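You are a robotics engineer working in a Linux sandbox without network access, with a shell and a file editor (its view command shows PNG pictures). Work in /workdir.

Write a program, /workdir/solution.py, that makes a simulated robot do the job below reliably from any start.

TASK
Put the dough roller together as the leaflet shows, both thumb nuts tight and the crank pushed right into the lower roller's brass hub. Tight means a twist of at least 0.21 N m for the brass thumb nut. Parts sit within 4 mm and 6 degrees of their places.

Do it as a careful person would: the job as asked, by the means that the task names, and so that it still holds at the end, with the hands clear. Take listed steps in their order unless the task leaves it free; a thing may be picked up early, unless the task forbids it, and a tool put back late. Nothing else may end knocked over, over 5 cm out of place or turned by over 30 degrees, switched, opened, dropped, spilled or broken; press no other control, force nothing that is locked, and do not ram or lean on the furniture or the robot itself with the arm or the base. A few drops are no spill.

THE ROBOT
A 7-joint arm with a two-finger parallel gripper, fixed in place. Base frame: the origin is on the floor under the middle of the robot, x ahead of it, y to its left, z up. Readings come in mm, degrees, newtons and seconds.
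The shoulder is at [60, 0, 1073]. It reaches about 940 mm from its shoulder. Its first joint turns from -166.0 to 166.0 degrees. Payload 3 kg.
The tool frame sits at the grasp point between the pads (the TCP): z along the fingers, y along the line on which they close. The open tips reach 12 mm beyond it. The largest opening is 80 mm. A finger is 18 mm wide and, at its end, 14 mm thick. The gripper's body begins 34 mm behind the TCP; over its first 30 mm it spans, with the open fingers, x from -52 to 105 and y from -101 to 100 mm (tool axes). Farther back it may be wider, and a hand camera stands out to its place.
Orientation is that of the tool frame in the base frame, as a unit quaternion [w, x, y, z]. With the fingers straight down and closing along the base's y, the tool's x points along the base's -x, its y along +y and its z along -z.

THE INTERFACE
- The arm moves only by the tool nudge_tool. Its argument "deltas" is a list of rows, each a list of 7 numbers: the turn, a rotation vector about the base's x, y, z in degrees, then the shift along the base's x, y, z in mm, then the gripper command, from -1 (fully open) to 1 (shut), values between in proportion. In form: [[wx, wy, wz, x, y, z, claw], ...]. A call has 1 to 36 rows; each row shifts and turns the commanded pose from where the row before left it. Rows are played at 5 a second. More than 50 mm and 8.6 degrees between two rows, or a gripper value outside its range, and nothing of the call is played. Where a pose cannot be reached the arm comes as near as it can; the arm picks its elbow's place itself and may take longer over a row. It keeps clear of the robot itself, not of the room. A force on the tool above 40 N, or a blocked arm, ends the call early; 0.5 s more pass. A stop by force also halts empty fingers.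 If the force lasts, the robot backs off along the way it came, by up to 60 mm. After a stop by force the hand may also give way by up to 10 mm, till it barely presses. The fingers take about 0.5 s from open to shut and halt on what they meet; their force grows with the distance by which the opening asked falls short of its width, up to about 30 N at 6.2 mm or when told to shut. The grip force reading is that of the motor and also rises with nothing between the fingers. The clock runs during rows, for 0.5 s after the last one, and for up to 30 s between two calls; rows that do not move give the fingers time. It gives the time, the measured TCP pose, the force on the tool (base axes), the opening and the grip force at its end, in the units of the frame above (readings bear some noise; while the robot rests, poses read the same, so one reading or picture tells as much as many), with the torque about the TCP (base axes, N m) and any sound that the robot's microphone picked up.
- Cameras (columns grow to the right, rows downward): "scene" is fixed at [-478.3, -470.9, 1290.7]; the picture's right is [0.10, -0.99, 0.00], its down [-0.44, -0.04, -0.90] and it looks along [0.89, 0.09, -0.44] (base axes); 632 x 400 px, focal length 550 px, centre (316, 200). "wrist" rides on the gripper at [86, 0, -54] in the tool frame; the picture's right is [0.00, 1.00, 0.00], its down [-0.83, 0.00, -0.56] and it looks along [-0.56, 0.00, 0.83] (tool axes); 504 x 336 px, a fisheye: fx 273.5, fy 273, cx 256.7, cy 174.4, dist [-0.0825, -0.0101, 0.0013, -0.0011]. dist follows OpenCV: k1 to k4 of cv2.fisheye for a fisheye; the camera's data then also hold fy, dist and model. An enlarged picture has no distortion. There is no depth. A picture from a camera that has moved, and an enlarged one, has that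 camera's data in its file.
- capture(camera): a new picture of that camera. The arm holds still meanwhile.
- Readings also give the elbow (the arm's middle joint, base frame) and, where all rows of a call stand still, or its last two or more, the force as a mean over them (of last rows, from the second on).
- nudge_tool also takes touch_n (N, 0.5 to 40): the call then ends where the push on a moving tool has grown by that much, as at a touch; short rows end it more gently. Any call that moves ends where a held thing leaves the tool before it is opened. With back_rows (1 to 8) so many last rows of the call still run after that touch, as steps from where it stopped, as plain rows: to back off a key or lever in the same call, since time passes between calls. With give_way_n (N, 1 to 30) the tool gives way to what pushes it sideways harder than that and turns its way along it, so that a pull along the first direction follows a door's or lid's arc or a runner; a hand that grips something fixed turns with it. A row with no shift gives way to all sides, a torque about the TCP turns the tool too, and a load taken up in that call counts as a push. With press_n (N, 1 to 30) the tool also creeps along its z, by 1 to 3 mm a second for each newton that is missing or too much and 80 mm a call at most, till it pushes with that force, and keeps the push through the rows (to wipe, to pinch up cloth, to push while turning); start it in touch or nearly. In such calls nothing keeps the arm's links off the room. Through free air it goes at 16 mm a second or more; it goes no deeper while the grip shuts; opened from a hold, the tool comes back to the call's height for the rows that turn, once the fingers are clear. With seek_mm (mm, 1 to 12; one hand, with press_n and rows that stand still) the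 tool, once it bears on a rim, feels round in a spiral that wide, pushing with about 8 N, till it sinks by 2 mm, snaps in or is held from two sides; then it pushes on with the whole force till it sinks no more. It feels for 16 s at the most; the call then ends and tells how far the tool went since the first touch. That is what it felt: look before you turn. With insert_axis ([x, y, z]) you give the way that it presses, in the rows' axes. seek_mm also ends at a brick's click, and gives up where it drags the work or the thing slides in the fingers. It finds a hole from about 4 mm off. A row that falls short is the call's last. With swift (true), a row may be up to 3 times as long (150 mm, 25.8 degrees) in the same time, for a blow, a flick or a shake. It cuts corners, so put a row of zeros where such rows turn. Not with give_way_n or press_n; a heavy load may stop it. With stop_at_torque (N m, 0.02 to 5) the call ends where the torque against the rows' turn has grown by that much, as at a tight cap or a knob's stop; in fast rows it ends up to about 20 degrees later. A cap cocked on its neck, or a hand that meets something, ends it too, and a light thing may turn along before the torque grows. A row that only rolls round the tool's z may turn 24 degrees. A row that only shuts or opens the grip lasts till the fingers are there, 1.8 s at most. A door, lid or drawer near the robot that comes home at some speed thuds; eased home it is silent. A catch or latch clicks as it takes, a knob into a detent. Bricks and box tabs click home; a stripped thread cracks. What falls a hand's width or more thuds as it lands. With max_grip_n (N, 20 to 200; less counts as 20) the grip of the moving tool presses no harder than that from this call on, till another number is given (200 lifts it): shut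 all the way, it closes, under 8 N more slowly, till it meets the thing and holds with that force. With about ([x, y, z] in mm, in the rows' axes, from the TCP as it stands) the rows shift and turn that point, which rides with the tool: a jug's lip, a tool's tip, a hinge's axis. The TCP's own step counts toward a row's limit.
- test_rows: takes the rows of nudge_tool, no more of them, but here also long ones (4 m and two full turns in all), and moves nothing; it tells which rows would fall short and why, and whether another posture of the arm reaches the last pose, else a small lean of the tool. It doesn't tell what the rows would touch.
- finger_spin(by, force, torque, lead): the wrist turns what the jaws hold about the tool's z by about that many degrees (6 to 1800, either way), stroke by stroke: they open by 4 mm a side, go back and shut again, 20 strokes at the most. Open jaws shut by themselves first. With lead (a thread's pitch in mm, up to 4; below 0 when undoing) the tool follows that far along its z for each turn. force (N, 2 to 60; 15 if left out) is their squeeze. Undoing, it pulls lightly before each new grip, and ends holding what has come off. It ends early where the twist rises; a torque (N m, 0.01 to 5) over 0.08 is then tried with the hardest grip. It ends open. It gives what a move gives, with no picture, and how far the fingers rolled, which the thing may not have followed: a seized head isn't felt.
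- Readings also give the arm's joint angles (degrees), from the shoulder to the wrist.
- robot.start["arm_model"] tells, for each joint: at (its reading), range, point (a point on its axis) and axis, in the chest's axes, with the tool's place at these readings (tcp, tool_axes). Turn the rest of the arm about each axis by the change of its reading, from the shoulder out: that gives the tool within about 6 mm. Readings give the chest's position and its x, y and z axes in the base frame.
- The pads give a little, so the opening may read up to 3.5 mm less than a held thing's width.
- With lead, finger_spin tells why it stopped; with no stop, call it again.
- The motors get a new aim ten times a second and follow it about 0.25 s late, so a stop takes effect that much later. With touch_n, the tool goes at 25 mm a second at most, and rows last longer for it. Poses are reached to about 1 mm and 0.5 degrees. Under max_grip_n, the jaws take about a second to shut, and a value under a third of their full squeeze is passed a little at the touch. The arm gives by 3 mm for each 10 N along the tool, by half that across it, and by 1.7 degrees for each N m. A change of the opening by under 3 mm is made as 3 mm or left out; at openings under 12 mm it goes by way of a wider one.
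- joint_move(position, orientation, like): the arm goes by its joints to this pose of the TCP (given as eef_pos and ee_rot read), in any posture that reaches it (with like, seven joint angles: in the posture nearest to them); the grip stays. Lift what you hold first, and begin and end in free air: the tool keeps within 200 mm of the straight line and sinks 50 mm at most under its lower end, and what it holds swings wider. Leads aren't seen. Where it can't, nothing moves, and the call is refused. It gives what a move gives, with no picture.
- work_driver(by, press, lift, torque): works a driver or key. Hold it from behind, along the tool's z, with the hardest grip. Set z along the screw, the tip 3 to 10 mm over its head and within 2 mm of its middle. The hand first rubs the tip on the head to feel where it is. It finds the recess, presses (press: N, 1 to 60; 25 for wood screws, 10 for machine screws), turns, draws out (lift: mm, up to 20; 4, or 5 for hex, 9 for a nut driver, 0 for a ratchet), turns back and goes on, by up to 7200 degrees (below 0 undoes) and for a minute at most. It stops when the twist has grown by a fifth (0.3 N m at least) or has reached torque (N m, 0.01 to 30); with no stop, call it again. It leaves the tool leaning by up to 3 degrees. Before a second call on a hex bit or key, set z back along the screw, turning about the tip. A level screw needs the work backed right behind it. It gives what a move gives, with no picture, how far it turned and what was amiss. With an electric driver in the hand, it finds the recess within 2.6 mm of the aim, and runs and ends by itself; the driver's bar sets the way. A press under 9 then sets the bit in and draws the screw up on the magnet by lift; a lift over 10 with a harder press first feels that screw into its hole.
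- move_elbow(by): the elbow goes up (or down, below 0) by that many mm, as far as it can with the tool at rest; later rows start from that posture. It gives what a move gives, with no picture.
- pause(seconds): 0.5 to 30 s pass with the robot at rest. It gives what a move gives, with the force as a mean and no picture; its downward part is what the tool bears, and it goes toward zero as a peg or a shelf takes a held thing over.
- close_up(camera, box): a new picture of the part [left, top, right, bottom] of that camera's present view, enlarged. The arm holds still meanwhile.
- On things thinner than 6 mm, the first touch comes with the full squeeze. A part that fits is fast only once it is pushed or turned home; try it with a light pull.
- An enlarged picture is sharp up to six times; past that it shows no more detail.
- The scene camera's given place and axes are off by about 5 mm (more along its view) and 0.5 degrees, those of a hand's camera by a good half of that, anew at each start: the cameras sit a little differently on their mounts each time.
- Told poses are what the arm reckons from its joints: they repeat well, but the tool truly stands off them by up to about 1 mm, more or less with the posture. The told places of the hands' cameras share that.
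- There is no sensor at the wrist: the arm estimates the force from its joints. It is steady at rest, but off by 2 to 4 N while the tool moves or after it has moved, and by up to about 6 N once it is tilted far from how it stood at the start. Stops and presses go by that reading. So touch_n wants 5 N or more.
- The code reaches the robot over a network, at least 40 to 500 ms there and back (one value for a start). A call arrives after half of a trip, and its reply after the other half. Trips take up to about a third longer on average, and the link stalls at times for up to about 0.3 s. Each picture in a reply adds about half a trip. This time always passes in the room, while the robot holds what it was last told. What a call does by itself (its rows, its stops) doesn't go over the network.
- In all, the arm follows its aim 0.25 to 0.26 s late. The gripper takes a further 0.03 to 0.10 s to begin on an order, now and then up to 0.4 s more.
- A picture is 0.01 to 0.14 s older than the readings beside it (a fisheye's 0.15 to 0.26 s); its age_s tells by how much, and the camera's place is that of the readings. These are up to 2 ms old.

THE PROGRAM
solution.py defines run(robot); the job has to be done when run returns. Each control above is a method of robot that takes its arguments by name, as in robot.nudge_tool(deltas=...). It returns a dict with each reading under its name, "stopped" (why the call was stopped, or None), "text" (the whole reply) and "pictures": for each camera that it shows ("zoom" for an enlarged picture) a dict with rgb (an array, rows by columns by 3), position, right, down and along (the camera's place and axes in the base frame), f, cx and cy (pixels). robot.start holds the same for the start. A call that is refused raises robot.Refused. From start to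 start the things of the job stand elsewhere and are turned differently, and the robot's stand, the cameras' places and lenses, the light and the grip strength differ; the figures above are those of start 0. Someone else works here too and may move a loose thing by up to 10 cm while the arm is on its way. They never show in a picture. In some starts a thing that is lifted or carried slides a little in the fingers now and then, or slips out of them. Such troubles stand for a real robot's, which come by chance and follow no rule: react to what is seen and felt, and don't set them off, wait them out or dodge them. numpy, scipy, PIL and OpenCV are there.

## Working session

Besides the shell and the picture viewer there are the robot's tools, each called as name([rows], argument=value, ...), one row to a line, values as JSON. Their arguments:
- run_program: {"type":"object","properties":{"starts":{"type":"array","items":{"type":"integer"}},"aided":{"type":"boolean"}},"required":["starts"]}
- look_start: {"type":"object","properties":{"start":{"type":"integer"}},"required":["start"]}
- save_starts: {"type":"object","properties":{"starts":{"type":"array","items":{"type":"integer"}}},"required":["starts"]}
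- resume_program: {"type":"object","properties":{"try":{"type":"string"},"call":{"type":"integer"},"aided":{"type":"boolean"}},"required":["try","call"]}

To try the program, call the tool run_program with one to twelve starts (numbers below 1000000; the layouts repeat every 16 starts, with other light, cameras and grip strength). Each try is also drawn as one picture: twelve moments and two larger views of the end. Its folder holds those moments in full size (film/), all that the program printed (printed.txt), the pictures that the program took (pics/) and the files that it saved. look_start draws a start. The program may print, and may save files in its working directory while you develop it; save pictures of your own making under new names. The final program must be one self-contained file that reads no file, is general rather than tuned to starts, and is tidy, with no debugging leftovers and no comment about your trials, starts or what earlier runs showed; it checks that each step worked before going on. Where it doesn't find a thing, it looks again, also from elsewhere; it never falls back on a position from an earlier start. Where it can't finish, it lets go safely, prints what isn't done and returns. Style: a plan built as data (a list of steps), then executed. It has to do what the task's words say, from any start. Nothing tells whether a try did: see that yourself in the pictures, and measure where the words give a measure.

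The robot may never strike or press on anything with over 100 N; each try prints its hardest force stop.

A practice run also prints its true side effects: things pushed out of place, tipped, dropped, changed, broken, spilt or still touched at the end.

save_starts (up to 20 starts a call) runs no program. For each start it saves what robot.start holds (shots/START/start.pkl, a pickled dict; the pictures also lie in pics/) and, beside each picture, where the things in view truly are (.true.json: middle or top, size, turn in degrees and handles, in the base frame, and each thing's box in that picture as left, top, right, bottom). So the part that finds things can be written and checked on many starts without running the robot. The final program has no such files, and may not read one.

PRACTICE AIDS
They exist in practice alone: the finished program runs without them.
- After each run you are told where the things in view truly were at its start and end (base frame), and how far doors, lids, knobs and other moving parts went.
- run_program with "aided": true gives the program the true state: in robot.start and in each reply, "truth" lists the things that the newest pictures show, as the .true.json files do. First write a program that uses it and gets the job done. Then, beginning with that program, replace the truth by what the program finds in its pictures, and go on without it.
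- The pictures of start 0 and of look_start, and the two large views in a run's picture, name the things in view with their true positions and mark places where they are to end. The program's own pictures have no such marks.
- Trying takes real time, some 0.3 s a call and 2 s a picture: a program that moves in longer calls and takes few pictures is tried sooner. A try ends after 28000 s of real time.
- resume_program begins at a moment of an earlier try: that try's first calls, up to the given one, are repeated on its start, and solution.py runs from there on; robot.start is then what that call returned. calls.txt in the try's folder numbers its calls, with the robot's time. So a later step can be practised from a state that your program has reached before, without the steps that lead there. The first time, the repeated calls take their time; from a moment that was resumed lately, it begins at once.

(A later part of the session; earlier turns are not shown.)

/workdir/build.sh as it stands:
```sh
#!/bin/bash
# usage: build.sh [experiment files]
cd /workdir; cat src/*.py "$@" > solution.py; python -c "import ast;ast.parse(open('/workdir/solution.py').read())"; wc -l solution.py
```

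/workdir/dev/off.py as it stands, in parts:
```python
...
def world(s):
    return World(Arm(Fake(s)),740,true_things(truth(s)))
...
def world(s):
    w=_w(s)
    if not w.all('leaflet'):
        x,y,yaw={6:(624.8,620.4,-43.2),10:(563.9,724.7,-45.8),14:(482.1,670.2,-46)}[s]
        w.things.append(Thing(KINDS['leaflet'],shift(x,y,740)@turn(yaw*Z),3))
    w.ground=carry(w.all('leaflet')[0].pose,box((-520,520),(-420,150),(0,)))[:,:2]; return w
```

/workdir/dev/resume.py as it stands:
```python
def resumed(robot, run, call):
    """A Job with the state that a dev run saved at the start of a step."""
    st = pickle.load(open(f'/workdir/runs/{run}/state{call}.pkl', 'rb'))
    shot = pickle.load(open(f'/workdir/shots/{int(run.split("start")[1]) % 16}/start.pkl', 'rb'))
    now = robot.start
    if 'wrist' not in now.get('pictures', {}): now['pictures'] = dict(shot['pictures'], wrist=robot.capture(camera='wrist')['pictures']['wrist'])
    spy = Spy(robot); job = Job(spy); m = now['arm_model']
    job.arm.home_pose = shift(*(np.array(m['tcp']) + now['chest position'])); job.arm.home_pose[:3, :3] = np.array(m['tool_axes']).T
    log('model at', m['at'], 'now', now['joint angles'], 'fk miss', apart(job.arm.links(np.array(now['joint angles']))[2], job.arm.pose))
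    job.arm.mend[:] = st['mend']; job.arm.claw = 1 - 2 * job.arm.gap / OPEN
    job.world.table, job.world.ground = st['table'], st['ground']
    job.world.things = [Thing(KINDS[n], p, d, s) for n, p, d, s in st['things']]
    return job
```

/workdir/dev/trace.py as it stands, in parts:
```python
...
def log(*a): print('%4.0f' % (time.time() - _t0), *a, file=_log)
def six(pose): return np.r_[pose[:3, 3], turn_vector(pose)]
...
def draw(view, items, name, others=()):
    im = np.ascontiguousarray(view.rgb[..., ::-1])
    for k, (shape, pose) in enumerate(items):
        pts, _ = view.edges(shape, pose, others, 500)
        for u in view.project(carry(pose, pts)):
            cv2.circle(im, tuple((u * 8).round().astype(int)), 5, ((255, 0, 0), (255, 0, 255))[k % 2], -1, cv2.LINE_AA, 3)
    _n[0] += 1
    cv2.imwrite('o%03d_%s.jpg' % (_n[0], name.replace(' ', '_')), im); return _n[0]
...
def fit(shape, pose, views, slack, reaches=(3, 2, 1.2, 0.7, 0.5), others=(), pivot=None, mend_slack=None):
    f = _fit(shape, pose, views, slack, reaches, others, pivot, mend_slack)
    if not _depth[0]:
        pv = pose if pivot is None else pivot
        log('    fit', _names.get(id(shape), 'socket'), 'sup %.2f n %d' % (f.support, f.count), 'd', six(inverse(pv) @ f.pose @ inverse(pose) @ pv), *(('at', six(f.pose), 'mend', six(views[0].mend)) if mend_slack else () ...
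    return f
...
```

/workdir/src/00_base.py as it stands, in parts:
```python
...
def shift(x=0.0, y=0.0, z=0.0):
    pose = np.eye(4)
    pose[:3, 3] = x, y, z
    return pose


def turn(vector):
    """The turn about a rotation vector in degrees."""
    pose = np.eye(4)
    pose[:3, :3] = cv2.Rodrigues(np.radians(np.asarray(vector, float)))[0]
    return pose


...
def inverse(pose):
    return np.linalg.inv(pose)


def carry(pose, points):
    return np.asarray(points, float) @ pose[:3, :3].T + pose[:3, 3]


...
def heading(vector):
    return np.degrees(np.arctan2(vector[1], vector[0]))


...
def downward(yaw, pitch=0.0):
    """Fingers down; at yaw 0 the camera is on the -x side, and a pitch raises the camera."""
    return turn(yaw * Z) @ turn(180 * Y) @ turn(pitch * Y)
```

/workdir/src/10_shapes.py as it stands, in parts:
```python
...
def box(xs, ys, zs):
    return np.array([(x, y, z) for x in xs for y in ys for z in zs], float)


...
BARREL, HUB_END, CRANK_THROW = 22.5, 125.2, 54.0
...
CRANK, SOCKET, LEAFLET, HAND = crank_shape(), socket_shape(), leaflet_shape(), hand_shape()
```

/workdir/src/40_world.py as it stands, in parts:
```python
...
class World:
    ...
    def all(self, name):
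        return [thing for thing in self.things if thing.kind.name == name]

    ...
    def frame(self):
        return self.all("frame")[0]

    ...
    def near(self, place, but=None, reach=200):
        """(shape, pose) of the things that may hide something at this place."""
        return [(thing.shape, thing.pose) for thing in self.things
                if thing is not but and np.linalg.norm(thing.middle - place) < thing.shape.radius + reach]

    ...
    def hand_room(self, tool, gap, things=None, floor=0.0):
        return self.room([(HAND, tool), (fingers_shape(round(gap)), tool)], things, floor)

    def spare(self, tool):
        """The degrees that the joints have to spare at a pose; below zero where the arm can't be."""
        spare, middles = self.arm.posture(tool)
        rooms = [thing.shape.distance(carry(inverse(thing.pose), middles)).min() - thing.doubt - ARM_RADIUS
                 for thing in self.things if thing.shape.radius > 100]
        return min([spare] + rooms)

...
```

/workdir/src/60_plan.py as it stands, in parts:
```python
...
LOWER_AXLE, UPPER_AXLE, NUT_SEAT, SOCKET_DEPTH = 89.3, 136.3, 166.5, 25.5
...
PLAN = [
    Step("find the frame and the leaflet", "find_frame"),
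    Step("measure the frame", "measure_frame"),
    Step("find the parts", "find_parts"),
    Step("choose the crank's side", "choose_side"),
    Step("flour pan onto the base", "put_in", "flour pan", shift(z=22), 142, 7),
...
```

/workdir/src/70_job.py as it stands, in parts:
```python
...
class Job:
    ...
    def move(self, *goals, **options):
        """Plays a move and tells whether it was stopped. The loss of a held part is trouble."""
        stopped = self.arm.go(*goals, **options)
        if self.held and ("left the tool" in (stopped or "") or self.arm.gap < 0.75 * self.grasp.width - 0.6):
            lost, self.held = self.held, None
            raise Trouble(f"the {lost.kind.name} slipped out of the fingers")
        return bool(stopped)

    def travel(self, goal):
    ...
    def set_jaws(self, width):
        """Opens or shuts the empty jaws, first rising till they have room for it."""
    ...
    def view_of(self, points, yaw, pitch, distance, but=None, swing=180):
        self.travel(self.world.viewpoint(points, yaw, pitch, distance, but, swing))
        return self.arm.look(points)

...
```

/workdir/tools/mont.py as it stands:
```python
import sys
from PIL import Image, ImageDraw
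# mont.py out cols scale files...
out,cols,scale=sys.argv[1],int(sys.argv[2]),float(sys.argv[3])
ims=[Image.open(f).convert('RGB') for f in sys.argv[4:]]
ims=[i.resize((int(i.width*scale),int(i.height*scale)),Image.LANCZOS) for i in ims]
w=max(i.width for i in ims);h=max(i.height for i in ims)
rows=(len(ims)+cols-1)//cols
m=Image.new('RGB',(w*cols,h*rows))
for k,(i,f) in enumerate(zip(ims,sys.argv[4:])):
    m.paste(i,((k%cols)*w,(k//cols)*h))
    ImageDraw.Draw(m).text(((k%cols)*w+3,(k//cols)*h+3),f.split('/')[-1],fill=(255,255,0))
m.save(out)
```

```bash
cd /workdir && cat runs/028_start67/log.txt | cut -c1-260
```

```text
1066 model at [69.96, -25.07, 1.31, 155.45, 0.76, 49.61, 70.75] now [25.1, 8.7, 37.7, 129.7, -7.3, 43.5, -55.5] fk miss (np.float64(0.4379737191108099), np.float64(0.11823595897766673))
1075     measure_nut thumb nut o1 sup 1.00 n 260 d [-0.42  0.86 -0.04 -0.06 -0.03 -0.  ]
1075   nut height 0.3 [84.11 26.34]
1077 truth [{'name': 'brass thumb nut', 'centre': [465.0, 397.0, 915.0], 'size': [30.0, 29.0, 17.0], 'yaw': -126.0, 'tilt': 0, 'foot_top_z': [907.0, 924.0]}]
1092 free fwd [-0.09, 0.05, -0.14, -0.06, -0.05, -0.1, -0.14, -0.12, -0.11, -0.08, -0.17, -0.15] mean -0.112
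1096 grip 22.8 29.3 [0.3 0.4 1.4]
1131 held fwd [0.21, 0.01, -0.05, -0.13, -0.04, 0.25, 0.24, 0.15, 0.0, 0.02, -0.08, -0.22] mean 0.014
1136 truth [{'name': 'brass thumb nut', 'centre': [465.0, 397.0, 915.0], 'size': [30.0, 29.0, 17.0], 'yaw': -127.0, 'tilt': 0, 'foot_top_z': [907.0, 924.0]}]
1146 free fwd [-0.04, -0.09, -0.16, -0.15, -0.01, -0.17, -0.12, -0.13, 0.0, -0.12, -0.06, -0.22] mean -0.114
1149 grip 22.7 29.3 [-0.2  0.   1.2]
1178 held fwd [0.06, -0.02, 0.01, -0.23, -0.16, 0.23, 0.19, 0.21, 0.13, 0.02, -0.06, -0.02] mean 0.032
1182 truth [{'name': 'brass thumb nut', 'centre': [465.0, 397.0, 915.0], 'size': [30.0, 29.0, 17.0], 'yaw': -128.0, 'tilt': 0, 'foot_top_z': [907.0, 924.0]}]
1198     spin #68 {'by': 120, 'force': 60, 'torque': 0.3, 'lead': 1.25} rolled 38.0 the twist at the wrist rose to the torque asked for [-0.13, -0.05, -0.12]
1198 strokes 2
1200 truth [{'name': 'brass thumb nut', 'centre': [465.0, 397.0, 915.0], 'size': [30.0, 29.0, 17.0], 'yaw': -129.0, 'tilt': 0, 'foot_top_z': [907.0, 924.0]}]
1224     spin #70 {'by': 120, 'force': 60, 'torque': 0.45, 'lead': 1.25} rolled 120.0 None [0.05, -0.11, -0.15]
1224 strokes 3
1226 truth [{'name': 'brass thumb nut', 'centre': [465.0, 397.0, 915.0], 'size': [30.0, 29.0, 17.0], 'yaw': -129.0, 'tilt': 0, 'foot_top_z': [907.0, 924.0]}]
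1233     measure_nut thumb nut o2 sup 0.99 n 260 d [ 0.3  -0.02  0.08 -0.02 -0.02 -0.  ]
1233   nut height 0.3 [84.34 26.53]
1240     measure_nut thumb nut o3 sup 0.99 n 260 d [-0.62 -0.52 -0.6   0.01 -0.03 -0.  ]
1240   nut height -0.3 [-85.11 -26.79]
1242 truth [{'name': 'brass thumb nut', 'centre': [304.0, 473.0, 915.0], 'size': [30.0, 29.0, 17.0], 'yaw': 51.0, 'tilt': 0, 'foot_top_z': [906.0, 923.0]}]
1254 free fwd [-0.08, -0.14, -0.15, -0.1, -0.1, -0.07, -0.14, -0.11, -0.02, -0.07, -0.21, -0.22] mean -0.119
1258 grip 22.8 29.3 [2.2 0.3 0.4]
1288 held fwd [-0.22, -0.06, 0.17, 0.07, 0.19, 0.14, 0.15, 0.41, 0.2, 0.07, 0.02, 0.04] mean 0.146
1292 truth [{'name': 'brass thumb nut', 'centre': [304.0, 473.0, 915.0], 'size': [30.0, 29.0, 17.0], 'yaw': 24.0, 'tilt': 0, 'foot_top_z': [906.0, 923.0]}]
1300 free fwd [-0.01, 0.04, -0.06, -0.16, -0.05, -0.19, -0.17, -0.11, -0.1, -0.26, -0.13, -0.07] mean -0.130
1304 grip 22.6 28.5 [ 1.9 -0.5  1. ]
1334 held fwd [0.32, 0.31, 0.18, 0.09, -0.08, -0.09, -0.31, -0.08, 0.14, 0.1, 0.19, 0.08] mean 0.022
1339 truth [{'name': 'brass thumb nut', 'centre': [304.0, 473.0, 915.0], 'size': [30.0, 29.0, 17.0], 'yaw': 22.0, 'tilt': 0, 'foot_top_z': [906.0, 923.0]}]
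1359     spin #144 {'by': 120, 'force': 60, 'torque': 0.3, 'lead': 1.25} rolled 1.0 the twist at the wrist rose to the torque asked for [0.05, -0.1, -0.11]
1359 strokes 2
1361 truth [{'name': 'brass thumb nut', 'centre': [304.0, 473.0, 915.0], 'size': [30.0, 29.0, 17.0], 'yaw': 21.0, 'tilt': 0, 'foot_top_z': [906.0, 923.0]}]
1388     spin #146 {'by': 120, 'force': 60, 'torque': 0.45, 'lead': 1.25} rolled 120.0 None [-0.07, -0.02, -0.17]
1388 strokes 3
1390 truth [{'name': 'brass thumb nut', 'centre': [304.0, 473.0, 915.0], 'size': [30.0, 29.0, 17.0], 'yaw': 20.0, 'tilt': 0, 'foot_top_z': [906.0, 923.0]}]
1398     measure_nut thumb nut o4 sup 0.98 n 260 d [-0.29  0.07 -0.19 -0.06 -0.03  0.  ]
1398   nut height -0.5 [-85.35 -26.94]
1406     measure_nut thumb nut o5 sup 1.00 n 260 d [-0.21 -0.13  0.12 -0.04 -0.02  0.  ]
1406   nut height 0.5 [84.28 26.29]
1407 truth [{'name': 'brass thumb nut', 'centre': [465.0, 397.0, 915.0], 'size': [30.0, 29.0, 17.0], 'yaw': -129.0, 'tilt': 0, 'foot_top_z': [907.0, 924.0]}]
1422 free fwd [-0.11, 0.0, -0.04, -0.15, -0.11, -0.11, -0.1, -0.07, -0.14, -0.17, -0.19, -0.23] mean -0.131
1425 grip 23.0 28.9 [ 1.5 -2.   1.2]
1452 held fwd [0.19, 0.1, -0.02, -0.11, -0.27, 0.05, 0.27, 0.08, 0.08, 0.0, 0.02, -0.06] mean 0.004
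1456 truth [{'name': 'brass thumb nut', 'centre': [465.0, 397.0, 915.0], 'size': [30.0, 29.0, 17.0], 'yaw': -130.0, 'tilt': 0, 'foot_top_z': [907.0, 924.0]}]
1463 free fwd [-0.07, -0.11, -0.17, -0.12, -0.09, -0.12, -0.17, -0.13, -0.1, -0.06, -0.1, -0.1] mean -0.116
1466 grip 23.1 28.9 [ 1.2 -1.1  1.3]
1489 held fwd [0.06, 0.08, 0.01, -0.07, -0.23, -0.1, 0.2, 0.08, -0.02, 0.04, -0.07, -0.12] mean -0.028
1493 truth [{'name': 'brass thumb nut', 'centre': [465.0, 397.0, 915.0], 'size': [30.0, 29.0, 17.0], 'yaw': -130.0, 'tilt': 0, 'foot_top_z': [907.0, 924.0]}]
1539     spin #220 {'by': 120, 'force': 60, 'torque': 0.3, 'lead': 1.25} rolled 120.0 None [0.05, -0.06, -0.09]
1539 strokes 5
1541 truth [{'name': 'brass thumb nut', 'centre': [465.0, 397.0, 915.0], 'size': [30.0, 29.0, 17.0], 'yaw': -131.0, 'tilt': 0, 'foot_top_z': [907.0, 924.0]}]
1562     spin #222 {'by': 120, 'force': 60, 'torque': 0.45, 'lead': 1.25} rolled 120.0 None [0.11, -0.13, -0.14]
1562 strokes 2
1563 truth [{'name': 'brass thumb nut', 'centre': [465.0, 397.0, 915.0], 'size': [30.0, 29.0, 17.0], 'yaw': -131.0, 'tilt': 0, 'foot_top_z': [907.0, 924.0]}]
1571     measure_nut thumb nut o6 sup 0.99 n 260 d [ 0.43 -0.34  0.05 -0.1  -0.    0.  ]
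1571   nut height 0.5 [84.84 26.33]
1578     measure_nut thumb nut o7 sup 0.98 n 260 d [ 0.84  0.25  0.54 -0.08 -0.04  0.  ]
1578   nut height 0.0 [-84.89 -26.19]
1580 truth [{'name': 'brass thumb nut', 'centre': [305.0, 474.0, 915.0], 'size': [30.0, 29.0, 17.0], 'yaw': 20.0, 'tilt': 0, 'foot_top_z': [906.0, 923.0]}]
1590 free fwd [-0.16, -0.07, -0.01, -0.03, -0.15, -0.18, -0.02, -0.05, -0.13, -0.11, -0.05, -0.11] mean -0.084
1593 grip 23.3 28.9 [-0.4 -0.8  3. ]
1617 held fwd [-0.04, 0.25, 0.14, 0.16, 0.13, 0.13, -0.03, -0.24, 0.12, 0.13, 0.04, 0.07] mean 0.065
1621 truth [{'name': 'brass thumb nut', 'centre': [305.0, 474.0, 915.0], 'size': [30.0, 29.0, 17.0], 'yaw': 19.0, 'tilt': 0, 'foot_top_z': [906.0, 923.0]}]
1629 free fwd [-0.1, -0.19, -0.06, -0.06, -0.08, -0.01, -0.14, 0.01, -0.11, -0.04, -0.16, -0.15] mean -0.080
1632 grip 22.9 29.3 [-0.2  1.3  1.9]
1656 held fwd [-0.14, 0.23, 0.01, 0.02, 0.09, 0.01, -0.18, -0.01, 0.01, 0.32, 0.22, 0.07] mean 0.056
1660 truth [{'name': 'brass thumb nut', 'centre': [305.0, 474.0, 915.0], 'size': [30.0, 29.0, 17.0], 'yaw': 17.0, 'tilt': 0, 'foot_top_z': [906.0, 923.0]}]
1677     spin #295 {'by': 120, 'force': 60, 'torque': 0.3, 'lead': 1.25} rolled 11.0 the twist at the wrist rose to the torque asked for [-0.2, -0.27, -0.09]
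1677 strokes 2
1679 truth [{'name': 'brass thumb nut', 'centre': [305.0, 474.0, 915.0], 'size': [30.0, 29.0, 17.0], 'yaw': 17.0, 'tilt': 0, 'foot_top_z': [906.0, 923.0]}]
1703     spin #297 {'by': 120, 'force': 60, 'torque': 0.45, 'lead': 1.25} rolled 120.0 None [-0.08, -0.1, -0.29]
1703 strokes 2
1706 truth [{'name': 'brass thumb nut', 'centre': [304.0, 474.0, 915.0], 'size': [30.0, 29.0, 17.0], 'yaw': 17.0, 'tilt': 0, 'foot_top_z': [906.0, 923.0]}]
1716     measure_nut thumb nut o8 sup 0.97 n 260 d [-0.43 -0.06 -0.07  0.   -0.03  0.  ]
1716   nut height -0.0 [-85.16 -26.53]
```

```bash
cd /workdir && grep -A200 "STEP.*plain" runs/024_start66/log.txt | grep -i "roller\|cradle\|TROUB" | head -30 | cut -c1-200; grep "roller\|cradle" runs/024_start66/log.txt | head -12 | cut -c1-200; for s in 64 66 67 68; do grep "crank" runs/024_start$s/log.txt | grep -v refine | cut -c1-200; done; python tools/mont.py /tmp/a.png 4 0.65 runs/024_start6[4678]/o*check_seat_crank.jpg
```

```text
 759 STEP #254 plain roller t 533.2 J [  18   46   58   95  -44   64 -137]
 760   TROUBLE #254 put_in the hand can't get at the plain roller
 809     refine cradle o0 sup 0.38 n 1833 d [ 2.8  1.4 -0.1 -0.  -0.   1.3] at [315.9 670.2 756.3] -53 up [0. 0. 1.]
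 810     refine plain roller o0 sup 0.54 n 1374 d [ 1.  -1.2  0.3  0.   0.   1. ] at [245.8 829.4 763.7] -53 up [-0. -0.  1.]
 824   TROUBLE #282 put_in the hand can't get at the plain roller
 884     refine cradle o0 sup 0.39 n 1364 d [ 1.1 -0.2 -0.1 -0.  -0.   0.2] at [314.2 668.6 756.3] -54 up [0. 0. 1.]
 886     refine plain roller o0 sup 0.60 n 1362 d [-4.5  0.   0.3 -0.   0.   0.6] at [248.7 830.7 763.7] -54 up [-0. -0.  1.]
 905   TROUBLE #310 put_in the hand can't get at the plain roller
 968     refine cradle o0 sup 0.64 n 1551 d [-2.5 -3.4  0.2  0.   0.   0.2] at [216.1 807.  756.6] -54 up [-0. -0.  1.]
 969     refine plain roller o0 sup 0.60 n 1275 d [-6.9  6.4  0.   0.   0.   1.7] at [246.3 828.6 768.6] 126 up [ 0. -0.  1.]
 982   take plain roller [246.3 828.6 768.6] cost 5.0 open 60.4 lean 23
 999     sight plain roller o33 sup 0.90 n 209 d [ 0.4 -1.8  0.2  0.   0.  -0.3] at [246.7 826.8 768.8] 126 up [ 0. -0.  1.]
1013     check_grasp plain roller o34 sup 0.97 n 387 d [ 0.3 -1.1  0.8  0.  -0.1  0.1]
1030     check_seat plain roller o35 sup 0.90 n 407 d [ 0.5  0.2  0.7 -0.  -0.3 -0.1]
  83     refine cradle o0 sup 0.57 n 1845 d [ 0.9 -4.  -0.1  0.   0.   1.8] at [215.1 806.4 756.3] 126 up [0. 0. 1.]
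  91     refine drive roller o0 sup 0.65 n 1501 d [ 9.2 -5.7 -0.   0.   0.   0.3] at [193.2 775.3 768.6] -54 up [-0. -0.  1.]
 107     refine plain roller o0 sup 0.65 n 1399 d [ 4.4 -1.8 -0.1  0.   0.   0.4] at [245.9 828.8 768.5] -54 up [-0. -0.  1.]
 469 STEP #113 drive roller t 249.1 J [ 30  36  38  98 -26  55 -68]
 470   take drive roller [193.2 775.3 768.6] cost 2.5 open 60.4 lean 0
 474     sight drive roller o13 sup 0.87 n 262 d [ 1.  -1.4  0.1  0.   0.  -0.2] at [194.2 773.9 768.7] -54 up [-0. -0.  1.]
 486     check_grasp drive roller o14 sup 0.95 n 377 d [ 0.2 -0.1  0.2  0.  -0.1  0.2]
 495     check_seat drive roller o15 sup 0.88 n 383 d [0.2 0.6 0.6 0.  0.4 0.1]
 669     refine cradle o0 sup 0.38 n 1856 d [ 1.2  0.3 -0.1 -0.  -0.   0.4] at [314.3 669.1 756.3] -54 up [0. 0. 1.]
 671     refine plain roller o0 sup 0.56 n 1406 d [ 2.5 -8.7  0.2  0.   0.  -1.2] at [247.3 830.3 763.6] -56 up [-0.  0.  1.]
 759 STEP #254 plain roller t 533.2 J [  18   46   58   95  -44   64 -137]
 760   TROUBLE #254 put_in the hand can't get at the plain roller
 341 STEP #35 choose the crank's side t 78.5 J [ -38   -4   -4  135  -20   27 -144]
1757 STEP #502 crank into the brass hub t 1387.4 J [  -8   -4  -34  135  -24   27 -140]
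1766   take crank [ 292.3 -342.1  746.4] cost 0.0 open 31.0 lean 0
1772     sight crank o60 sup 0.79 n 500 d [ 0.6 -0.7  0.3  0.  -0.   0.5] at [ 292.9 -342.8  746.7] 127 up [ 0. -0.  1.]
1785     check_grasp crank o61 sup 0.90 n 291 d [ 0.6 -0.1  1.1  0.2  0.3 -0.1]
1800     check_seat crank o62 sup 0.57 n 380 d [ -2.8  -0.4  -1.  -77.9   0.6  -0.1]
1805     check_seat crank o63 sup 0.63 n 882 d [  0.5  -0.2  -1.2 -77.5   1.   -0.3]
1812     check_seat crank o64 sup 0.65 n 1375 d [  0.8  -0.   -0.9 -77.6   1.4  -0.1]
 312 STEP #34 choose the crank's side t 66.1 J [  34   10   24  120  -26   30 -140]
1784 STEP #569 crank into the brass hub t 1481.0 J [  40    9   18  120  -22   30 -142]
1792   take crank [321.9 397.6 748.6] cost 0.0 open 31.0 lean 0
1797     sight crank o62 sup 0.89 n 500 d [ 0.1  0.9  0.3  0.   0.  -0.4] at [322.  398.5 748.9] -120 up [ 0. -0.  1.]
1810     check_grasp crank o63 sup 0.93 n 252 d [-0.5 -0.   0.3 -0.3 -0.8  0.1]
1821     check_seat crank o64 sup 0.63 n 388 d [  0.4  -1.   -1.1 -75.9   0.9   0.1]
1826     check_seat crank o65 sup 0.70 n 879 d [  0.1  -0.8  -1.3 -75.7   1.5   0.3]
1833     check_seat crank o66 sup 0.65 n 1376 d [  0.4  -0.9  -0.7 -75.7   1.8   0.6]
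 324 STEP #34 choose the crank's side t 80.5 J [  56   -8   -2  141  -21   25 -142]
2457 STEP #711 crank into the brass hub t 2318.9 J [  28  -10   26  142  -11   24 -150]
2466   take crank [415.5 177.5 747.9] cost 0.0 open 31.0 lean 0
2471     sight crank o74 sup 0.84 n 500 d [ 0.9  1.6 -0.2 -0.   0.  -0. ] at [416.4 179.1 747.6] -138 up [0. 0. 1.]
2483     check_grasp crank o75 sup 0.83 n 266 d [-0.4  0.3 -0.6  0.3 -0.  -0. ]
2494     check_seat crank o76 sup 0.59 n 388 d [  0.3  -1.5  -1.5 -79.5   0.8   0.4]
2498     check_seat crank o77 sup 0.62 n 890 d [  1.3   0.1  -0.8 -80.    1.3  -0.1]
2505     check_seat crank o78 sup 0.62 n 1384 d [  0.8  -1.2  -1.  -78.6   1.9   0.2]
2505   TROUBLE #737 put_in the crank does not sit in its place
2511   TROUBLE #742 put_in the hand can't get at the crank
2564     check_seat crank o80 sup 0.64 n 490 d [  0.7  -0.1  -1.  -91.2   0.6  -0.1]
2571     check_seat crank o81 sup 0.66 n 888 d [  1.3   0.8  -0.8 -91.8   0.6  -0.2]
2578     check_seat crank o82 sup 0.62 n 1354 d [  1.   -0.1  -0.9 -90.8   1.3  -0.1]
 306 STEP #34 choose the crank's side t 67.7 J [  31    5   27  125  -23   29 -141]
1464 STEP #448 crank into the brass hub t 1142.2 J [  24    6   34  124  -24   29 -141]
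1472   take crank [403.  255.6 748.6] cost 0.0 open 31.0 lean 0
1477     sight crank o50 sup 0.81 n 500 d [ 0.1  0.8  0.1  0.  -0.  -0.5] at [403.1 256.4 748.7] 137 up [-0. -0.  1.]
1492     check_grasp crank o51 sup 0.90 n 269 d [-1.   0.1 -0.   0.1 -0.1 -0. ]
1506     check_seat crank o52 sup 0.77 n 380 d [ -2.9  -0.3  -0.9 -77.4   0.9  -0.5]
```

View /tmp/a.png

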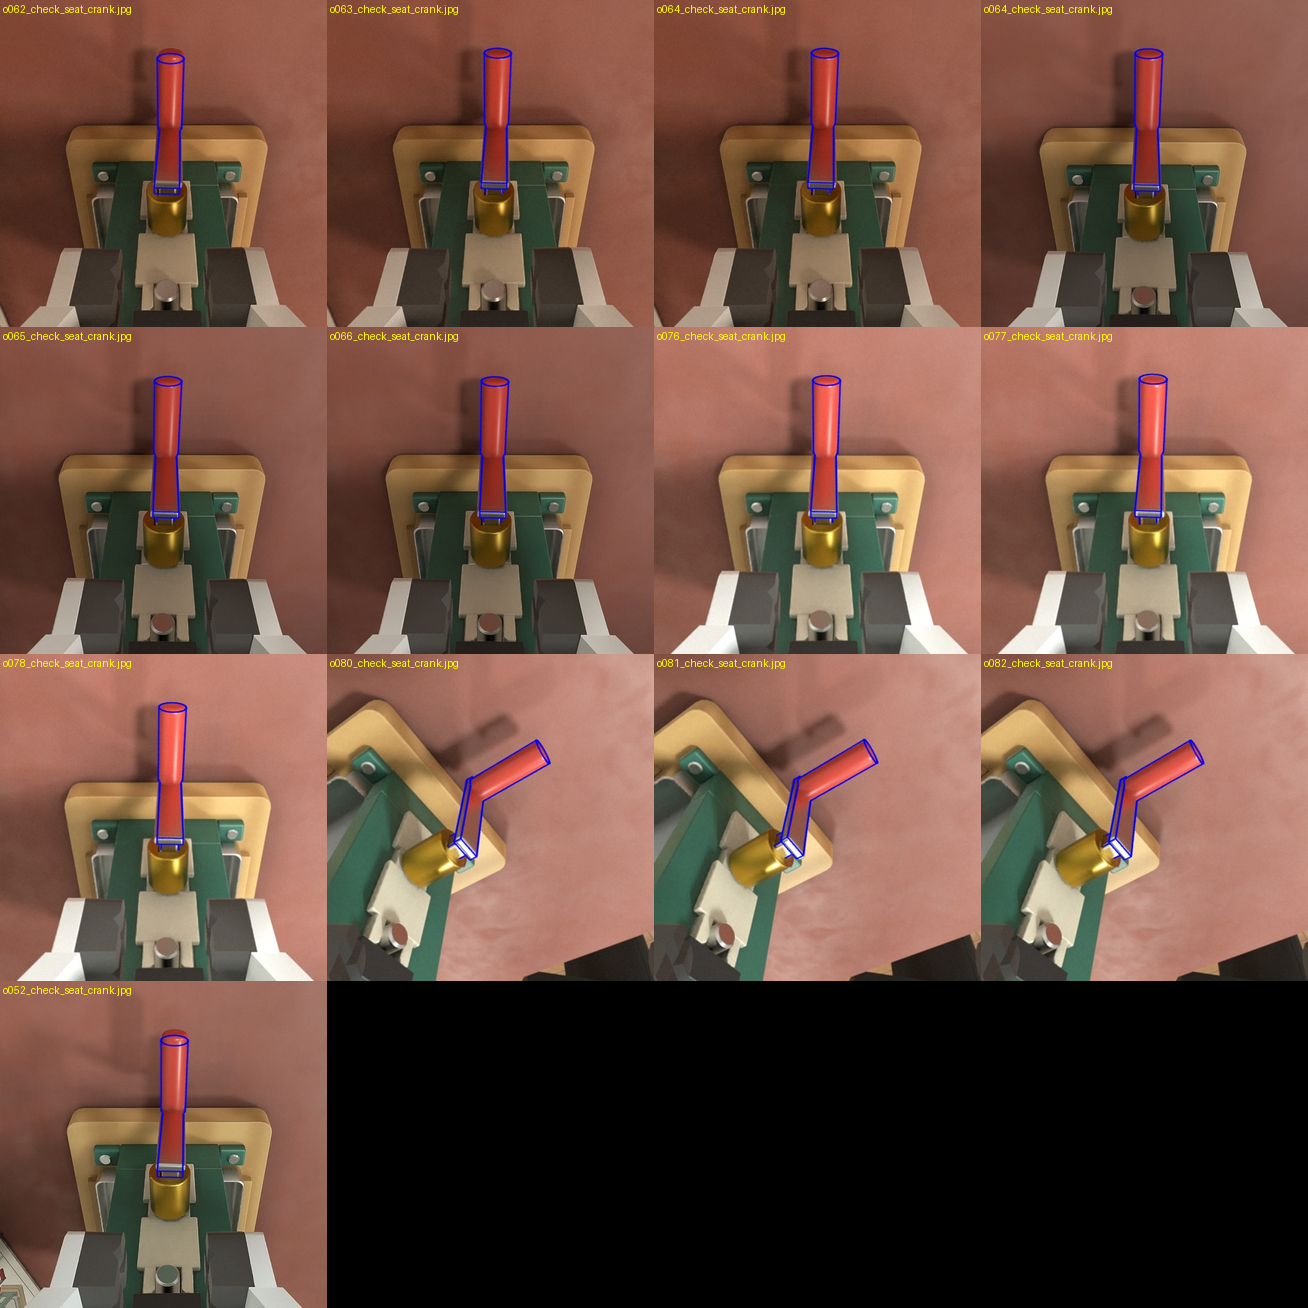

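```bash
cd /workdir && ls pics | head -30; ls runs | head -30; tail -5 runs/024_start68/calls.txt; ls runs/024_start68/state*
```

```text
002_start2
003_start2
004_start2
005_start1
006_start1
007_start1
008_start0
008_start1
008_start2
008_start3
008_start4
008_start5
008_start6
008_start7
009_start10
009_start11
009_start12
009_start13
009_start14
009_start15
009_start8
009_start9
010_start1
011_start1
012_start1
013_start1
014_start1
015_start1
016_start1
017_start1
470 1186.9 s nudge_tool
471 1187.9 s nudge_tool
472 1190.3 s nudge_tool
473 1190.4 s close_up
474 1193.5 s nudge_tool
runs/024_start68/state0.pkl
runs/024_start68/state106.pkl
runs/024_start68/state126.pkl
runs/024_start68/state148.pkl
runs/024_start68/state171.pkl
runs/024_start68/state191.pkl
runs/024_start68/state20.pkl
runs/024_start68/state215.pkl
runs/024_start68/state273.pkl
runs/024_start68/state293.pkl
runs/024_start68/state317.pkl
runs/024_start68/state339.pkl
runs/024_start68/state34.pkl
runs/024_start68/state36.pkl
runs/024_start68/state439.pkl
runs/024_start68/state448.pkl
runs/024_start68/state61.pkl
runs/024_start68/state83.pkl
```

```bash
cd /workdir && cat > /tmp/e1.py <<'EOF'
def run(robot):
    job = resumed(robot, '024_start68', 448); arm, world = job.arm, job.world
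    np.set_printoptions(precision=2)
    F = world.frame.pose
    crank, = world.all('crank'); crank.seat = PLAN[-1].seat @ turn(-90 * X); crank.pose = F @ crank.seat; crank.doubt = 0.5
    roller, = world.all('drive roller')
    def gapview():
        job.set_jaws(80)
        pts = carry(F, box((100, 140), (-12, 12), (78, 101)))
        vs = [job.view_of(pts, heading(F[:3, 1]) + s, p, 150, crank, 20) for s, p in ((0, -10), (180, -10))]
        s = fit(SOCKET, F @ shift(HUB_END, 0, LOWER_AXLE), vs, (2, 1, 1, 0, .3, .3), others=world.near(crank.middle, roller))
        c = fit(CRANK, crank.pose, vs, (2, 1, 1, 3, 2, 1), others=world.near(crank.middle, crank))
        log('hub', six(inverse(F) @ s.pose), 'crank', six(inverse(F) @ c.pose)); draw(vs[0], [(SOCKET, s.pose), (CRANK, c.pose)], 'gap'); draw(vs[1], [(SOCKET, s.pose), (CRANK, c.pose)], 'gap')
        log([(t['name'], t['centre'], t['size'], t['tilt']) for t in robot.capture(camera='wrist')['truth'] if 'crank' in t['name'] or 'drive' in t['name'] or 'frame' in t['name']])
    gapview()
    for force in (8, 16):
        job.set_jaws(0)
        tool = F @ shift(133.9 + 14, 0, LOWER_AXLE + 10) @ downward(180, -18)
        log('room', world.hand_room(tool, 0), world.spare(tool), world.hand_room(shift(*(-8 * F[:3, 0])) @ tool, 0, [t for t in world.things if t is not crank]))
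        job.travel(shift(*(12 * F[:3, 0] + 30 * Z)) @ tool); job.move(shift(*(12 * F[:3, 0])) @ tool, mm=10)
        for k in range(14):
            job.move(shift(*(-(10 if k == 0 else 1.0) * F[:3, 0])) @ arm.aim, mm=2)
            log(six(inverse(F) @ arm.pose)[:3], arm.force @ F[:3, :3])
            if arm.force @ F[:3, 0] > force: break
        job.move(shift(*(15 * F[:3, 0])) @ arm.aim, mm=10); job.move(shift(z=30) @ arm.aim)
        gapview()
EOF
./build.sh dev/trace.py dev/resume.py /tmp/e1.py
```

```text
1775 solution.py
```

resume_program(try="024_start68", call=473, aided=true)

```text
start 68: the program ran to its end; ended at 1262 s after 50 calls; force stops 0; side effects: none; picture: runs/029_start68/film.png
truly, at the start (base frame, mm): dough roller frame middle [396.0, 528.0, 831.0], turned -57.0 degrees; steel flour pan middle [754.0, 415.0, 750.0], turned 177.0 degrees; cream bearing block middle [243.0, 398.0, 763.0], turned -90.0 degrees; cream bearing block middle [137.0, 482.0, 763.0], turned -148.0 degrees; cream bearing block middle [12.0, 618.0, 763.0], turned -21.0 degrees; cream bearing block middle [81.0, 636.0, 763.0], turned -105.0 degrees; black pressure pad middle [209.0, 507.0, 748.0], turned 82.0 degrees; black pressure pad middle [7.0, 706.0, 748.0], turned -152.0 degrees; drive roller middle [222.0, 728.0, 768.0], turned -53.0 degrees; plain roller middle [273.0, 783.0, 768.0], turned -53.0 degrees; green bridge plate middle [548.0, 287.0, 752.0], turned -27.0 degrees; crank with a red handle middle [403.0, 257.0, 748.0], turned 137.0 degrees; brass thumb nut middle [506.0, 164.0, 748.0], turned -52.0 degrees; brass thumb nut middle [651.0, 134.0, 748.0], turned -23.0 degrees
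truly, at the end (base frame, mm): dough roller frame middle [396.0, 528.0, 831.0], turned -56.0 degrees; steel flour pan middle [395.0, 528.0, 773.0], turned 123.0 degrees; cream bearing block middle [442.0, 457.0, 814.0], turned 124.0 degrees; cream bearing block middle [348.0, 598.0, 861.0], turned -56.0 degrees; cream bearing block middle [442.0, 457.0, 861.0], turned 124.0 degrees; cream bearing block middle [348.0, 599.0, 814.0], turned -56.0 degrees; black pressure pad middle [443.0, 457.0, 892.0], turned 124.0 degrees; black pressure pad middle [349.0, 599.0, 893.0], turned 124.0 degrees; drive roller middle [401.0, 518.0, 830.0], turned -56.0 degrees; plain roller middle [395.0, 528.0, 877.0], turned -56.0 degrees; green bridge plate middle [396.0, 529.0, 913.0], turned -56.0 degrees; crank with a red handle middle [473.0, 409.0, 802.0], turned -56.0 degrees; brass thumb nut middle [464.0, 471.0, 915.0], turned -68.0 degrees; brass thumb nut middle [327.0, 584.0, 915.0], turned -169.0 degrees; leaflet middle [567.0, 731.0, 873.0], turned -44.0 degrees
```

```bash
cd /workdir && cat runs/029_start68/log.txt | cut -c1-260; python tools/mont.py /tmp/a.png 3 0.85 runs/029_start68/o*gap.jpg
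```

```text
1064 model at [17.23, -35.19, -0.75, 152.38, -0.49, 62.77, 16.85] now [-0.4, 20.2, 42.8, 120.1, -18.8, 46.5, -69.6] fk miss (np.float64(1.2156995136014768), np.float64(0.18645686696828997))
1072     fit socket sup 0.94 n 648 d [-0.37 -0.79 -0.1  -0.    0.19  0.15]
1072     fit crank sup 0.86 n 455 d [ 1.09 -0.17 -0.83 -1.58  1.18  1.61]
1072 hub [124.83  -0.79  89.2    0.     0.19   0.15] crank [100.79  -0.83  89.47 -91.57   2.2    0.33]
1073 [('dough roller frame', [396.0, 528.0, 831.0], [224.0, 150.0, 182.0], 0), ('drive roller', [401.0, 518.0, 830.0], [227.0, 45.0, 45.0], 91), ('crank with a red handle', [472.0, 408.0, 802.0], [85.0, 70.0, 16.0], 91)]
1074 room 0.6572450765075644 53.104180629919284 1.322286012529841
1077 [149.65   0.08  99.08] [ 2.22  1.17 -0.6 ]
1077 [148.43  -0.31  98.88] [ 1.63  1.56 -1.9 ]
1078 [148.43  -0.31  98.88] [ 1.55  1.61 -1.9 ]
1079 [147.57   0.02  99.28] [ 3.55  1.73 -1.2 ]
1080 [147.52  -0.06  99.28] [ 3.93  1.59 -1.2 ]
1081 [147.32  -0.17  99.38] [ 5.82  2.26 -1.6 ]
1082 [147.16  -0.06  99.48] [ 7.59  2.04 -1.4 ]
1083 [147.18   0.52  99.78] [ 9.46  0.33 -0.7 ]
1093     fit socket sup 0.93 n 649 d [-0.44 -0.97 -0.11 -0.    0.18  0.07]
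1093     fit crank sup 0.87 n 456 d [ 1.01  0.02 -1.06 -1.53  0.07  1.58]
1093 hub [124.76  -0.97  89.19   0.     0.18   0.07] crank [100.71  -1.06  89.28 -91.53   1.31   1.19]
1094 [('dough roller frame', [396.0, 528.0, 831.0], [224.0, 150.0, 182.0], 0), ('drive roller', [401.0, 518.0, 830.0], [227.0, 45.0, 45.0], 91), ('crank with a red handle', [473.0, 409.0, 802.0], [85.0, 70.0, 16.0], 91)]
1094 room 0.6572450765075644 53.104180629919284 1.322286012529841
1098 [149.68   0.66  98.88] [ 1.58  1.11 -1.5 ]
1099 [149.01   1.11  98.78] [ 1.58  0.75 -1.  ]
1099 [148.1    0.63  98.98] [ 1.16  1.75 -1.5 ]
1100 [147.71   0.77  98.78] [ 1.6  1.7 -0.5]
1101 [147.63   0.46  98.78] [ 3.8   1.56 -0.5 ]
1102 [147.43   0.71  98.68] [ 5.1   1.54 -0.7 ]
1103 [147.26   0.82  98.88] [7.12 1.87 0.1 ]
1104 [147.13   0.44  99.58] [ 8.23  1.74 -0.3 ]
1105 [146.96   0.91  99.98] [10.67  1.8  -1.6 ]
1106 [146.96   0.91  99.48] [12.42  1.36 -0.4 ]
1108 [146.68   1.21  99.58] [13.67  1.25 -1.3 ]
1109 [146.71   1.07  99.18] [15.86  1.84 -0.6 ]
1110 [146.6    1.27  99.58] [17.89  1.1  -1.2 ]
1120     fit socket sup 0.90 n 667 d [-0.57 -0.41 -0.15 -0.    0.2   0.01]
1120     fit crank sup 0.83 n 452 d [ 0.58 -0.09 -0.92 -2.05  0.04  1.47]
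1120 hub [124.63  -0.41  89.15   0.     0.2    0.01] crank [100.28  -0.92  89.39 -92.05   1.2    1.13]
1121 [('dough roller frame', [396.0, 528.0, 831.0], [224.0, 150.0, 182.0], 0), ('drive roller', [401.0, 518.0, 830.0], [227.0, 45.0, 45.0], 91), ('crank with a red handle', [473.0, 409.0, 802.0], [85.0, 70.0, 16.0], 91)]
```

View /tmp/a.png

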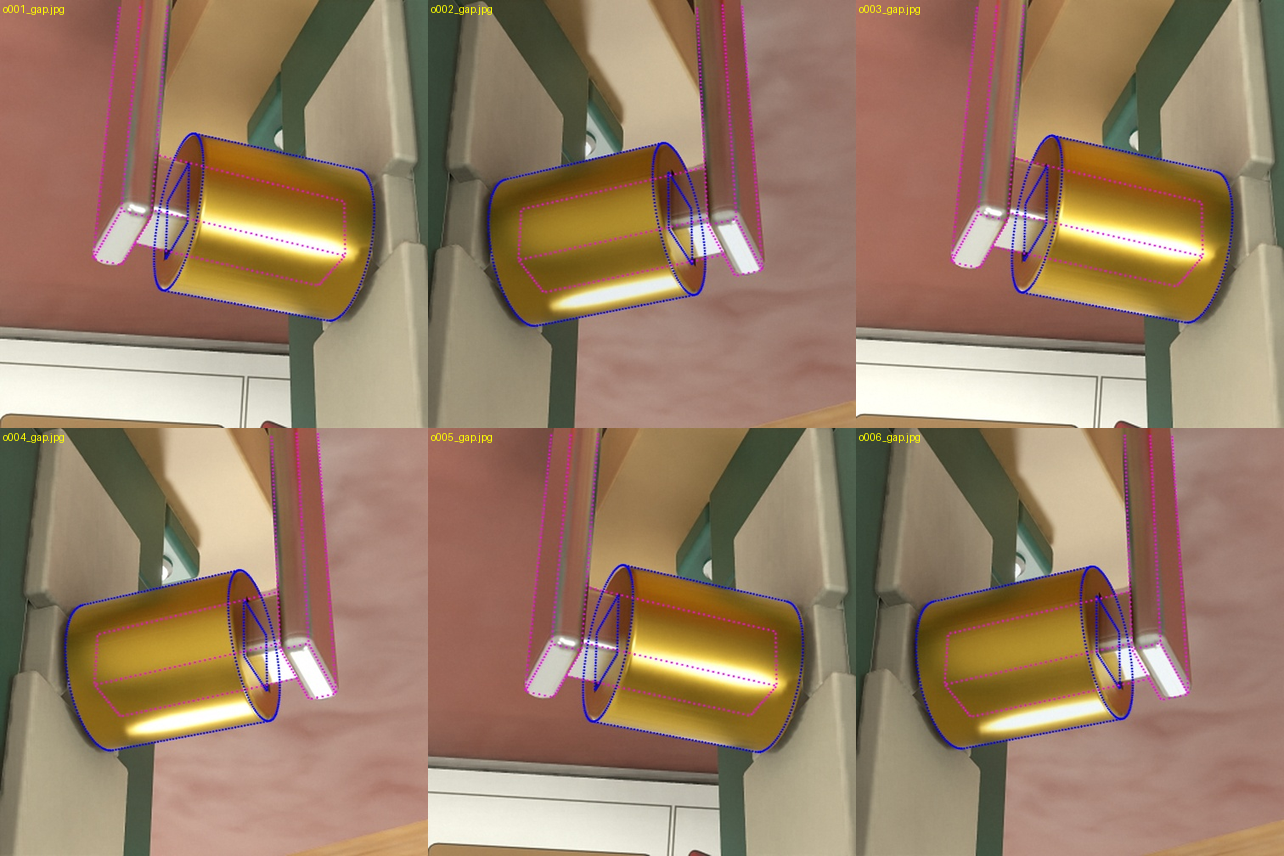

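```bash
cd /workdir && grep -A60 "STEP.*first pressure" runs/024_start77/log.txt | cut -c1-200 | head -64; grep -h "left the tool" runs/*/log.txt | cut -c1-200
```

```text
 720 STEP #235 first pressure pad t 522.5 J [ 78  21 -32 100  12  62   2]
 720   take pressure pad [174.7 667.4 747.6] cost 0.0 open 40.2 lean 0
 727     sight pressure pad o26 sup 0.99 n 339 d [-0.2 -0.5 -0.3  0.  -0.   0.1] at [174.5 666.9 747.3] 7 up [0. 0. 1.]
 737   took True gap 24.2
 742     stop #248 e held thing left the tool; the commanded pose is now the measured one heard: thud [426.4, 501.9, 968.4] F [1.3, -2.0, 1.4] gap 0.0
 742   TROUBLE #248 insert the pressure pad slipped out of the fingers
 742   look_again
 774     refine frame o0 sup 0.73 n 2000 d [ 0.3  0.5 -0.2 -0.  -0.   0.1] at [521.7 523.  830.2] -141 up [0. 0. 1.]
 793     measure_frame frame o27 sup 0.87 n 2000 d [-0.2 -0.3  0.1  0.   0.  -0.1]
 793     fit frame sup 0.87 n 2000 d [-0.  -0.1 -0.  -0.   0.  -0. ]
 793     fit frame sup 0.87 n 2000 d [-0. -0. -0. -0.  0.  0.]
 795     refine bridge plate o0 sup 0.90 n 1914 d [ 1.4 -4.5 -1.   0.  -0.  -3.4] at [662.9 267.5 750.5] 130 up [ 0. -0.  1.]
 797     refine cradle o0 sup 0.72 n 1421 d [ 1.9  0.5  0.   0.   0.  -3.6] at [268.6 781.5 755.3] 159 up [ 0. -0.  1.]
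 798     refine crank o0 sup 0.75 n 2000 d [-2.4  1.5 -0.2  0.  -0.  -0.9] at [448.  296.9 747.5] -17 up [0. 0. 1.]
 799     refine pressure pad o0 sup 0.71 n 1362 d [ 0.8 -1.1 -0.3 -0.  -0.  73. ] at [285.7 507.  747.3] 118 up [-0. -0.  1.]
 800     refine pressure pad o0 sup 0.71 n 1350 d [  0.8  -1.1  -0.3  -0.   -0.  -61.2] at [285.7 507.  747.3] -61 up [0. 0. 1.]
 802     refine pressure pad o0 sup 0.41 n 1374 d [  -2.5   -3.2    0.     0.    -0.  -133.7] at [282.4 504.9 752.3] 7 up [-1.  0. -0.]
 803     refine pressure pad o0 sup 0.46 n 1379 d [ -0.   -1.7  -0.1   0.    0.  -56.8] at [284.9 506.4 755.6] -57 up [-0.  1. -0.]
 804     refine pressure pad o0 sup 0.55 n 1003 d [  3.9  -1.1   0.   -0.   -0.  -84.2] at [200.8 783.  747.6] -39 up [ 0. -0.  1.]
 805     refine pressure pad o0 sup 0.55 n 741 d [-19.8   7.7  -0.1  -0.   -0.  161. ] at [177.1 791.8 747.5] 161 up [-0. -0.  1.]
 806     refine pressure pad o0 sup 0.78 n 1107 d [  7.1  -4.3  -0.1   0.   -0.  137.8] at [204.  779.8 752.1] 79 up [-1. -0.  0.]
 806     refine pressure pad o0 sup 0.66 n 777 d [-13.1  13.4  -0.   -0.   -0.   69. ] at [183.8 797.5 755.7] 69 up [0. 1. 0.]
 807     refine thumb nut o0 sup 0.89 n 520 d [ -3.   -1.3  -0.1  -0.    0.  -55.3] at [525.9 186.8 748.1] -10 up [-0.  0.  1.]
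 808     refine thumb nut o0 sup 0.89 n 520 d [-3.  -1.3 -0.1  0.   0.  -0.1] at [525.9 186.8 748.1] 0 up [-0.  0.  1.]
 809     refine thumb nut o0 sup 0.58 n 911 d [  -1.2   -0.3   -0.1   -0.    -0.  -163.7] at [527.7 187.8 753.9] -160 up [-1.  0.  0.]
 809     refine thumb nut o0 sup 0.49 n 736 d [  -3.2   -0.1    0.2   -0.    -0.  -179.7] at [525.7 188.  748.4] 0 up [-0.  0. -1.]
 810     refine thumb nut o0 sup 0.90 n 520 d [-2.8 -1.6 -0.3 -0.  -0.  27.6] at [566.1 230.5 747.9] 28 up [ 0. -0.  1.]
 811     refine thumb nut o0 sup 0.90 n 520 d [ -2.8  -1.6  -0.3   0.   -0.  -96.7] at [566.1 230.5 747.9] -97 up [-0.  0.  1.]
 812     refine thumb nut o0 sup 0.56 n 910 d [  -1.    -2.    -0.1    0.     0.  -152.1] at [567.9 230.1 754. ] 25 up [-1.  0. -0.]
 813     refine thumb nut o0 sup 0.57 n 736 d [-2.8 -1.6  0.3  0.   0.  96.7] at [566.1 230.5 748.5] -83 up [ 0.  0. -1.]
 813   take pressure pad [285.7 507.  747.3] cost 0.0 open 40.2 lean 0
 829     sight pressure pad o28 sup 0.98 n 339 d [ 0.2  0.6 -0.1  0.   0.   1.1] at [285.9 507.6 747.2] -60 up [ 0. -0.  1.]
 835   took True gap 24.2
 842     check_grasp pressure pad o29 sup 0.94 n 239 d [-0.5 -0.  -0.5 -0.   1.2  0.1]
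 843     fit frame sup 0.95 n 167 d [-0.1  0.3  0.1 -0.   0.   0. ]
 850   inserted [-0.1  0.7  6.8 -0.2  0.3  0.2] F [ 0.6 -0.7  1.9]
 856     check_seat pressure pad o30 sup 0.96 n 301 d [-0.1 -0.   0.4 -0.6  0.2  0.2]
 856 STEP #297 second pressure pad t 664.0 J [ 63  19 -14 111   6  50 -83]
 856   TROUBLE #297 put_in the hand can't get at the pressure pad
 856   look_again
 887     refine frame o0 sup 0.76 n 2000 d [ 0.1  0.2 -0.2 -0.  -0.   0.1] at [521.6 522.8 830.1] -141 up [-0. -0.  1.]
 908     measure_frame frame o31 sup 0.89 n 2000 d [-0.3 -0.2  0.3 -0.  -0.  -0.1]
 908     fit frame sup 0.89 n 2000 d [-0. -0. -0. -0.  0. -0.]
 908     fit frame sup 0.89 n 2000 d [-0. -0.  0. -0. -0.  0.]
 910     refine bridge plate o0 sup 0.91 n 1906 d [ 1.2 -4.5 -1.   0.  -0.  -3.4] at [662.8 267.5 750.5] 130 up [ 0. -0.  1.]
 913     refine cradle o0 sup 0.70 n 1428 d [ 1.7  0.3  0.1  0.   0.  -3.5] at [268.4 781.3 755.3] 159 up [ 0. -0.  1.]
 914     refine crank o0 sup 0.76 n 2000 d [-2.6 -3.2 -0.2 -0.   0.  -1.1] at [447.7 296.7 747.5] -17 up [-0. -0.  1.]
 915     refine pressure pad o0 sup 0.58 n 741 d [-10.8   8.2  -0.   -0.   -0.  -83.2] at [186.1 792.3 747.6] -38 up [-0. -0.  1.]
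 916     refine pressure pad o0 sup 0.47 n 844 d [-16.7   6.4  -0.   -0.    0.  158.6] at [180.2 790.5 747.6] 159 up [-0.  0.  1.]
 917     refine pressure pad o0 sup 0.74 n 628 d [-11.   19.1  -0.1  -0.   -0.  -20.5] at [185.9 803.2 752.2] -50 up [-1. -0.  0.]
 918     refine pressure pad o0 sup 0.62 n 774 d [-13.1  13.9  -0.   -0.   -0.   68.8] at [183.8 798.  755.7] 69 up [0. 1. 0.]
 919     refine thumb nut o0 sup 0.91 n 520 d [ -3.   -1.2  -0.1  -0.    0.  -27.7] at [525.9 186.9 748.1] -28 up [-0. -0.  1.]
 920     refine thumb nut o0 sup 0.93 n 520 d [ 1.  -1.5 -0.3  0.   0.  55.2] at [565.9 230.6 747.9] 100 up [0. 0. 1.]
 920   TROUBLE #325 put_in the hand can't get at the pressure pad
 920   look_again
 954     refine frame o0 sup 0.81 n 2000 d [ 0.4  0.8 -0.2 -0.  -0.   0.1] at [521.7 523.4 830.2] -141 up [-0.  0.  1.]
 973     measure_frame frame o32 sup 0.90 n 2000 d [-0.3 -0.7  0.3  0.   0.  -0.1]
 973     fit frame sup 0.90 n 2000 d [-0. -0. -0. -0.  0.  0.]
 974     fit frame sup 0.90 n 2000 d [-0. -0.  0. -0.  0. -0.]
 975     refine bridge plate o0 sup 0.91 n 1821 d [ 1.8 -0.7 -1.   0.   0.  -3.7] at [663.3 267.8 750.5] 130 up [ 0. -0.  1.]
 977     refine cradle o0 sup 0.75 n 1601 d [ 1.5  5.2 -0.1 -0.   0.  -5.2] at [268.2 781.8 755.2] -21 up [-0. -0.  1.]
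SHORT t 468.3 p [498.5, 338.4, 990.4] F [1.6, -0.1, 1.3] T [0.06, 0.2, 0.12] gap 0.0 27.7 J [ 37   6   0 123  -1  51  96] stopped in row 3: the held thing left the tool; the commande
 224     stop #106 e held thing left the tool; the commanded pose is now the measured one [182.6, 640.7, 822.0] F [1.2, -1.7, -2.7] gap 0.0
 405     stop #196 e held thing left the tool; the commanded pose is now the measured one heard: thud [79.3, 530.8, 861.0] F [0.6, -1.0, -1.3] gap 0.0
 460     stop #220 e held thing left the tool; the commanded pose is now the measured one heard: thud [260.2, 475.6, 989.2] F [0.2, -0.4, -2.1] gap 0.0
 858     stop #473 e held thing left the tool; the commanded pose is now the measured one heard: thud [577.0, 399.3, 989.0] F [-1.7, 0.7, 0.4] gap 0.0
 742     stop #248 e held thing left the tool; the commanded pose is now the measured one heard: thud [426.4, 501.9, 968.4] F [1.3, -2.0, 1.4] gap 0.0
 857     stop #312 e held thing left the tool; the commanded pose is now the measured one [385.0, -187.4, 817.4] F [-0.4, -0.1, -1.5] gap 0.0
 942     stop #352 e held thing left the tool; the commanded pose is now the measured one [382.7, -191.7, 794.2] F [-0.4, -1.4, -0.5] gap 0.0
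```

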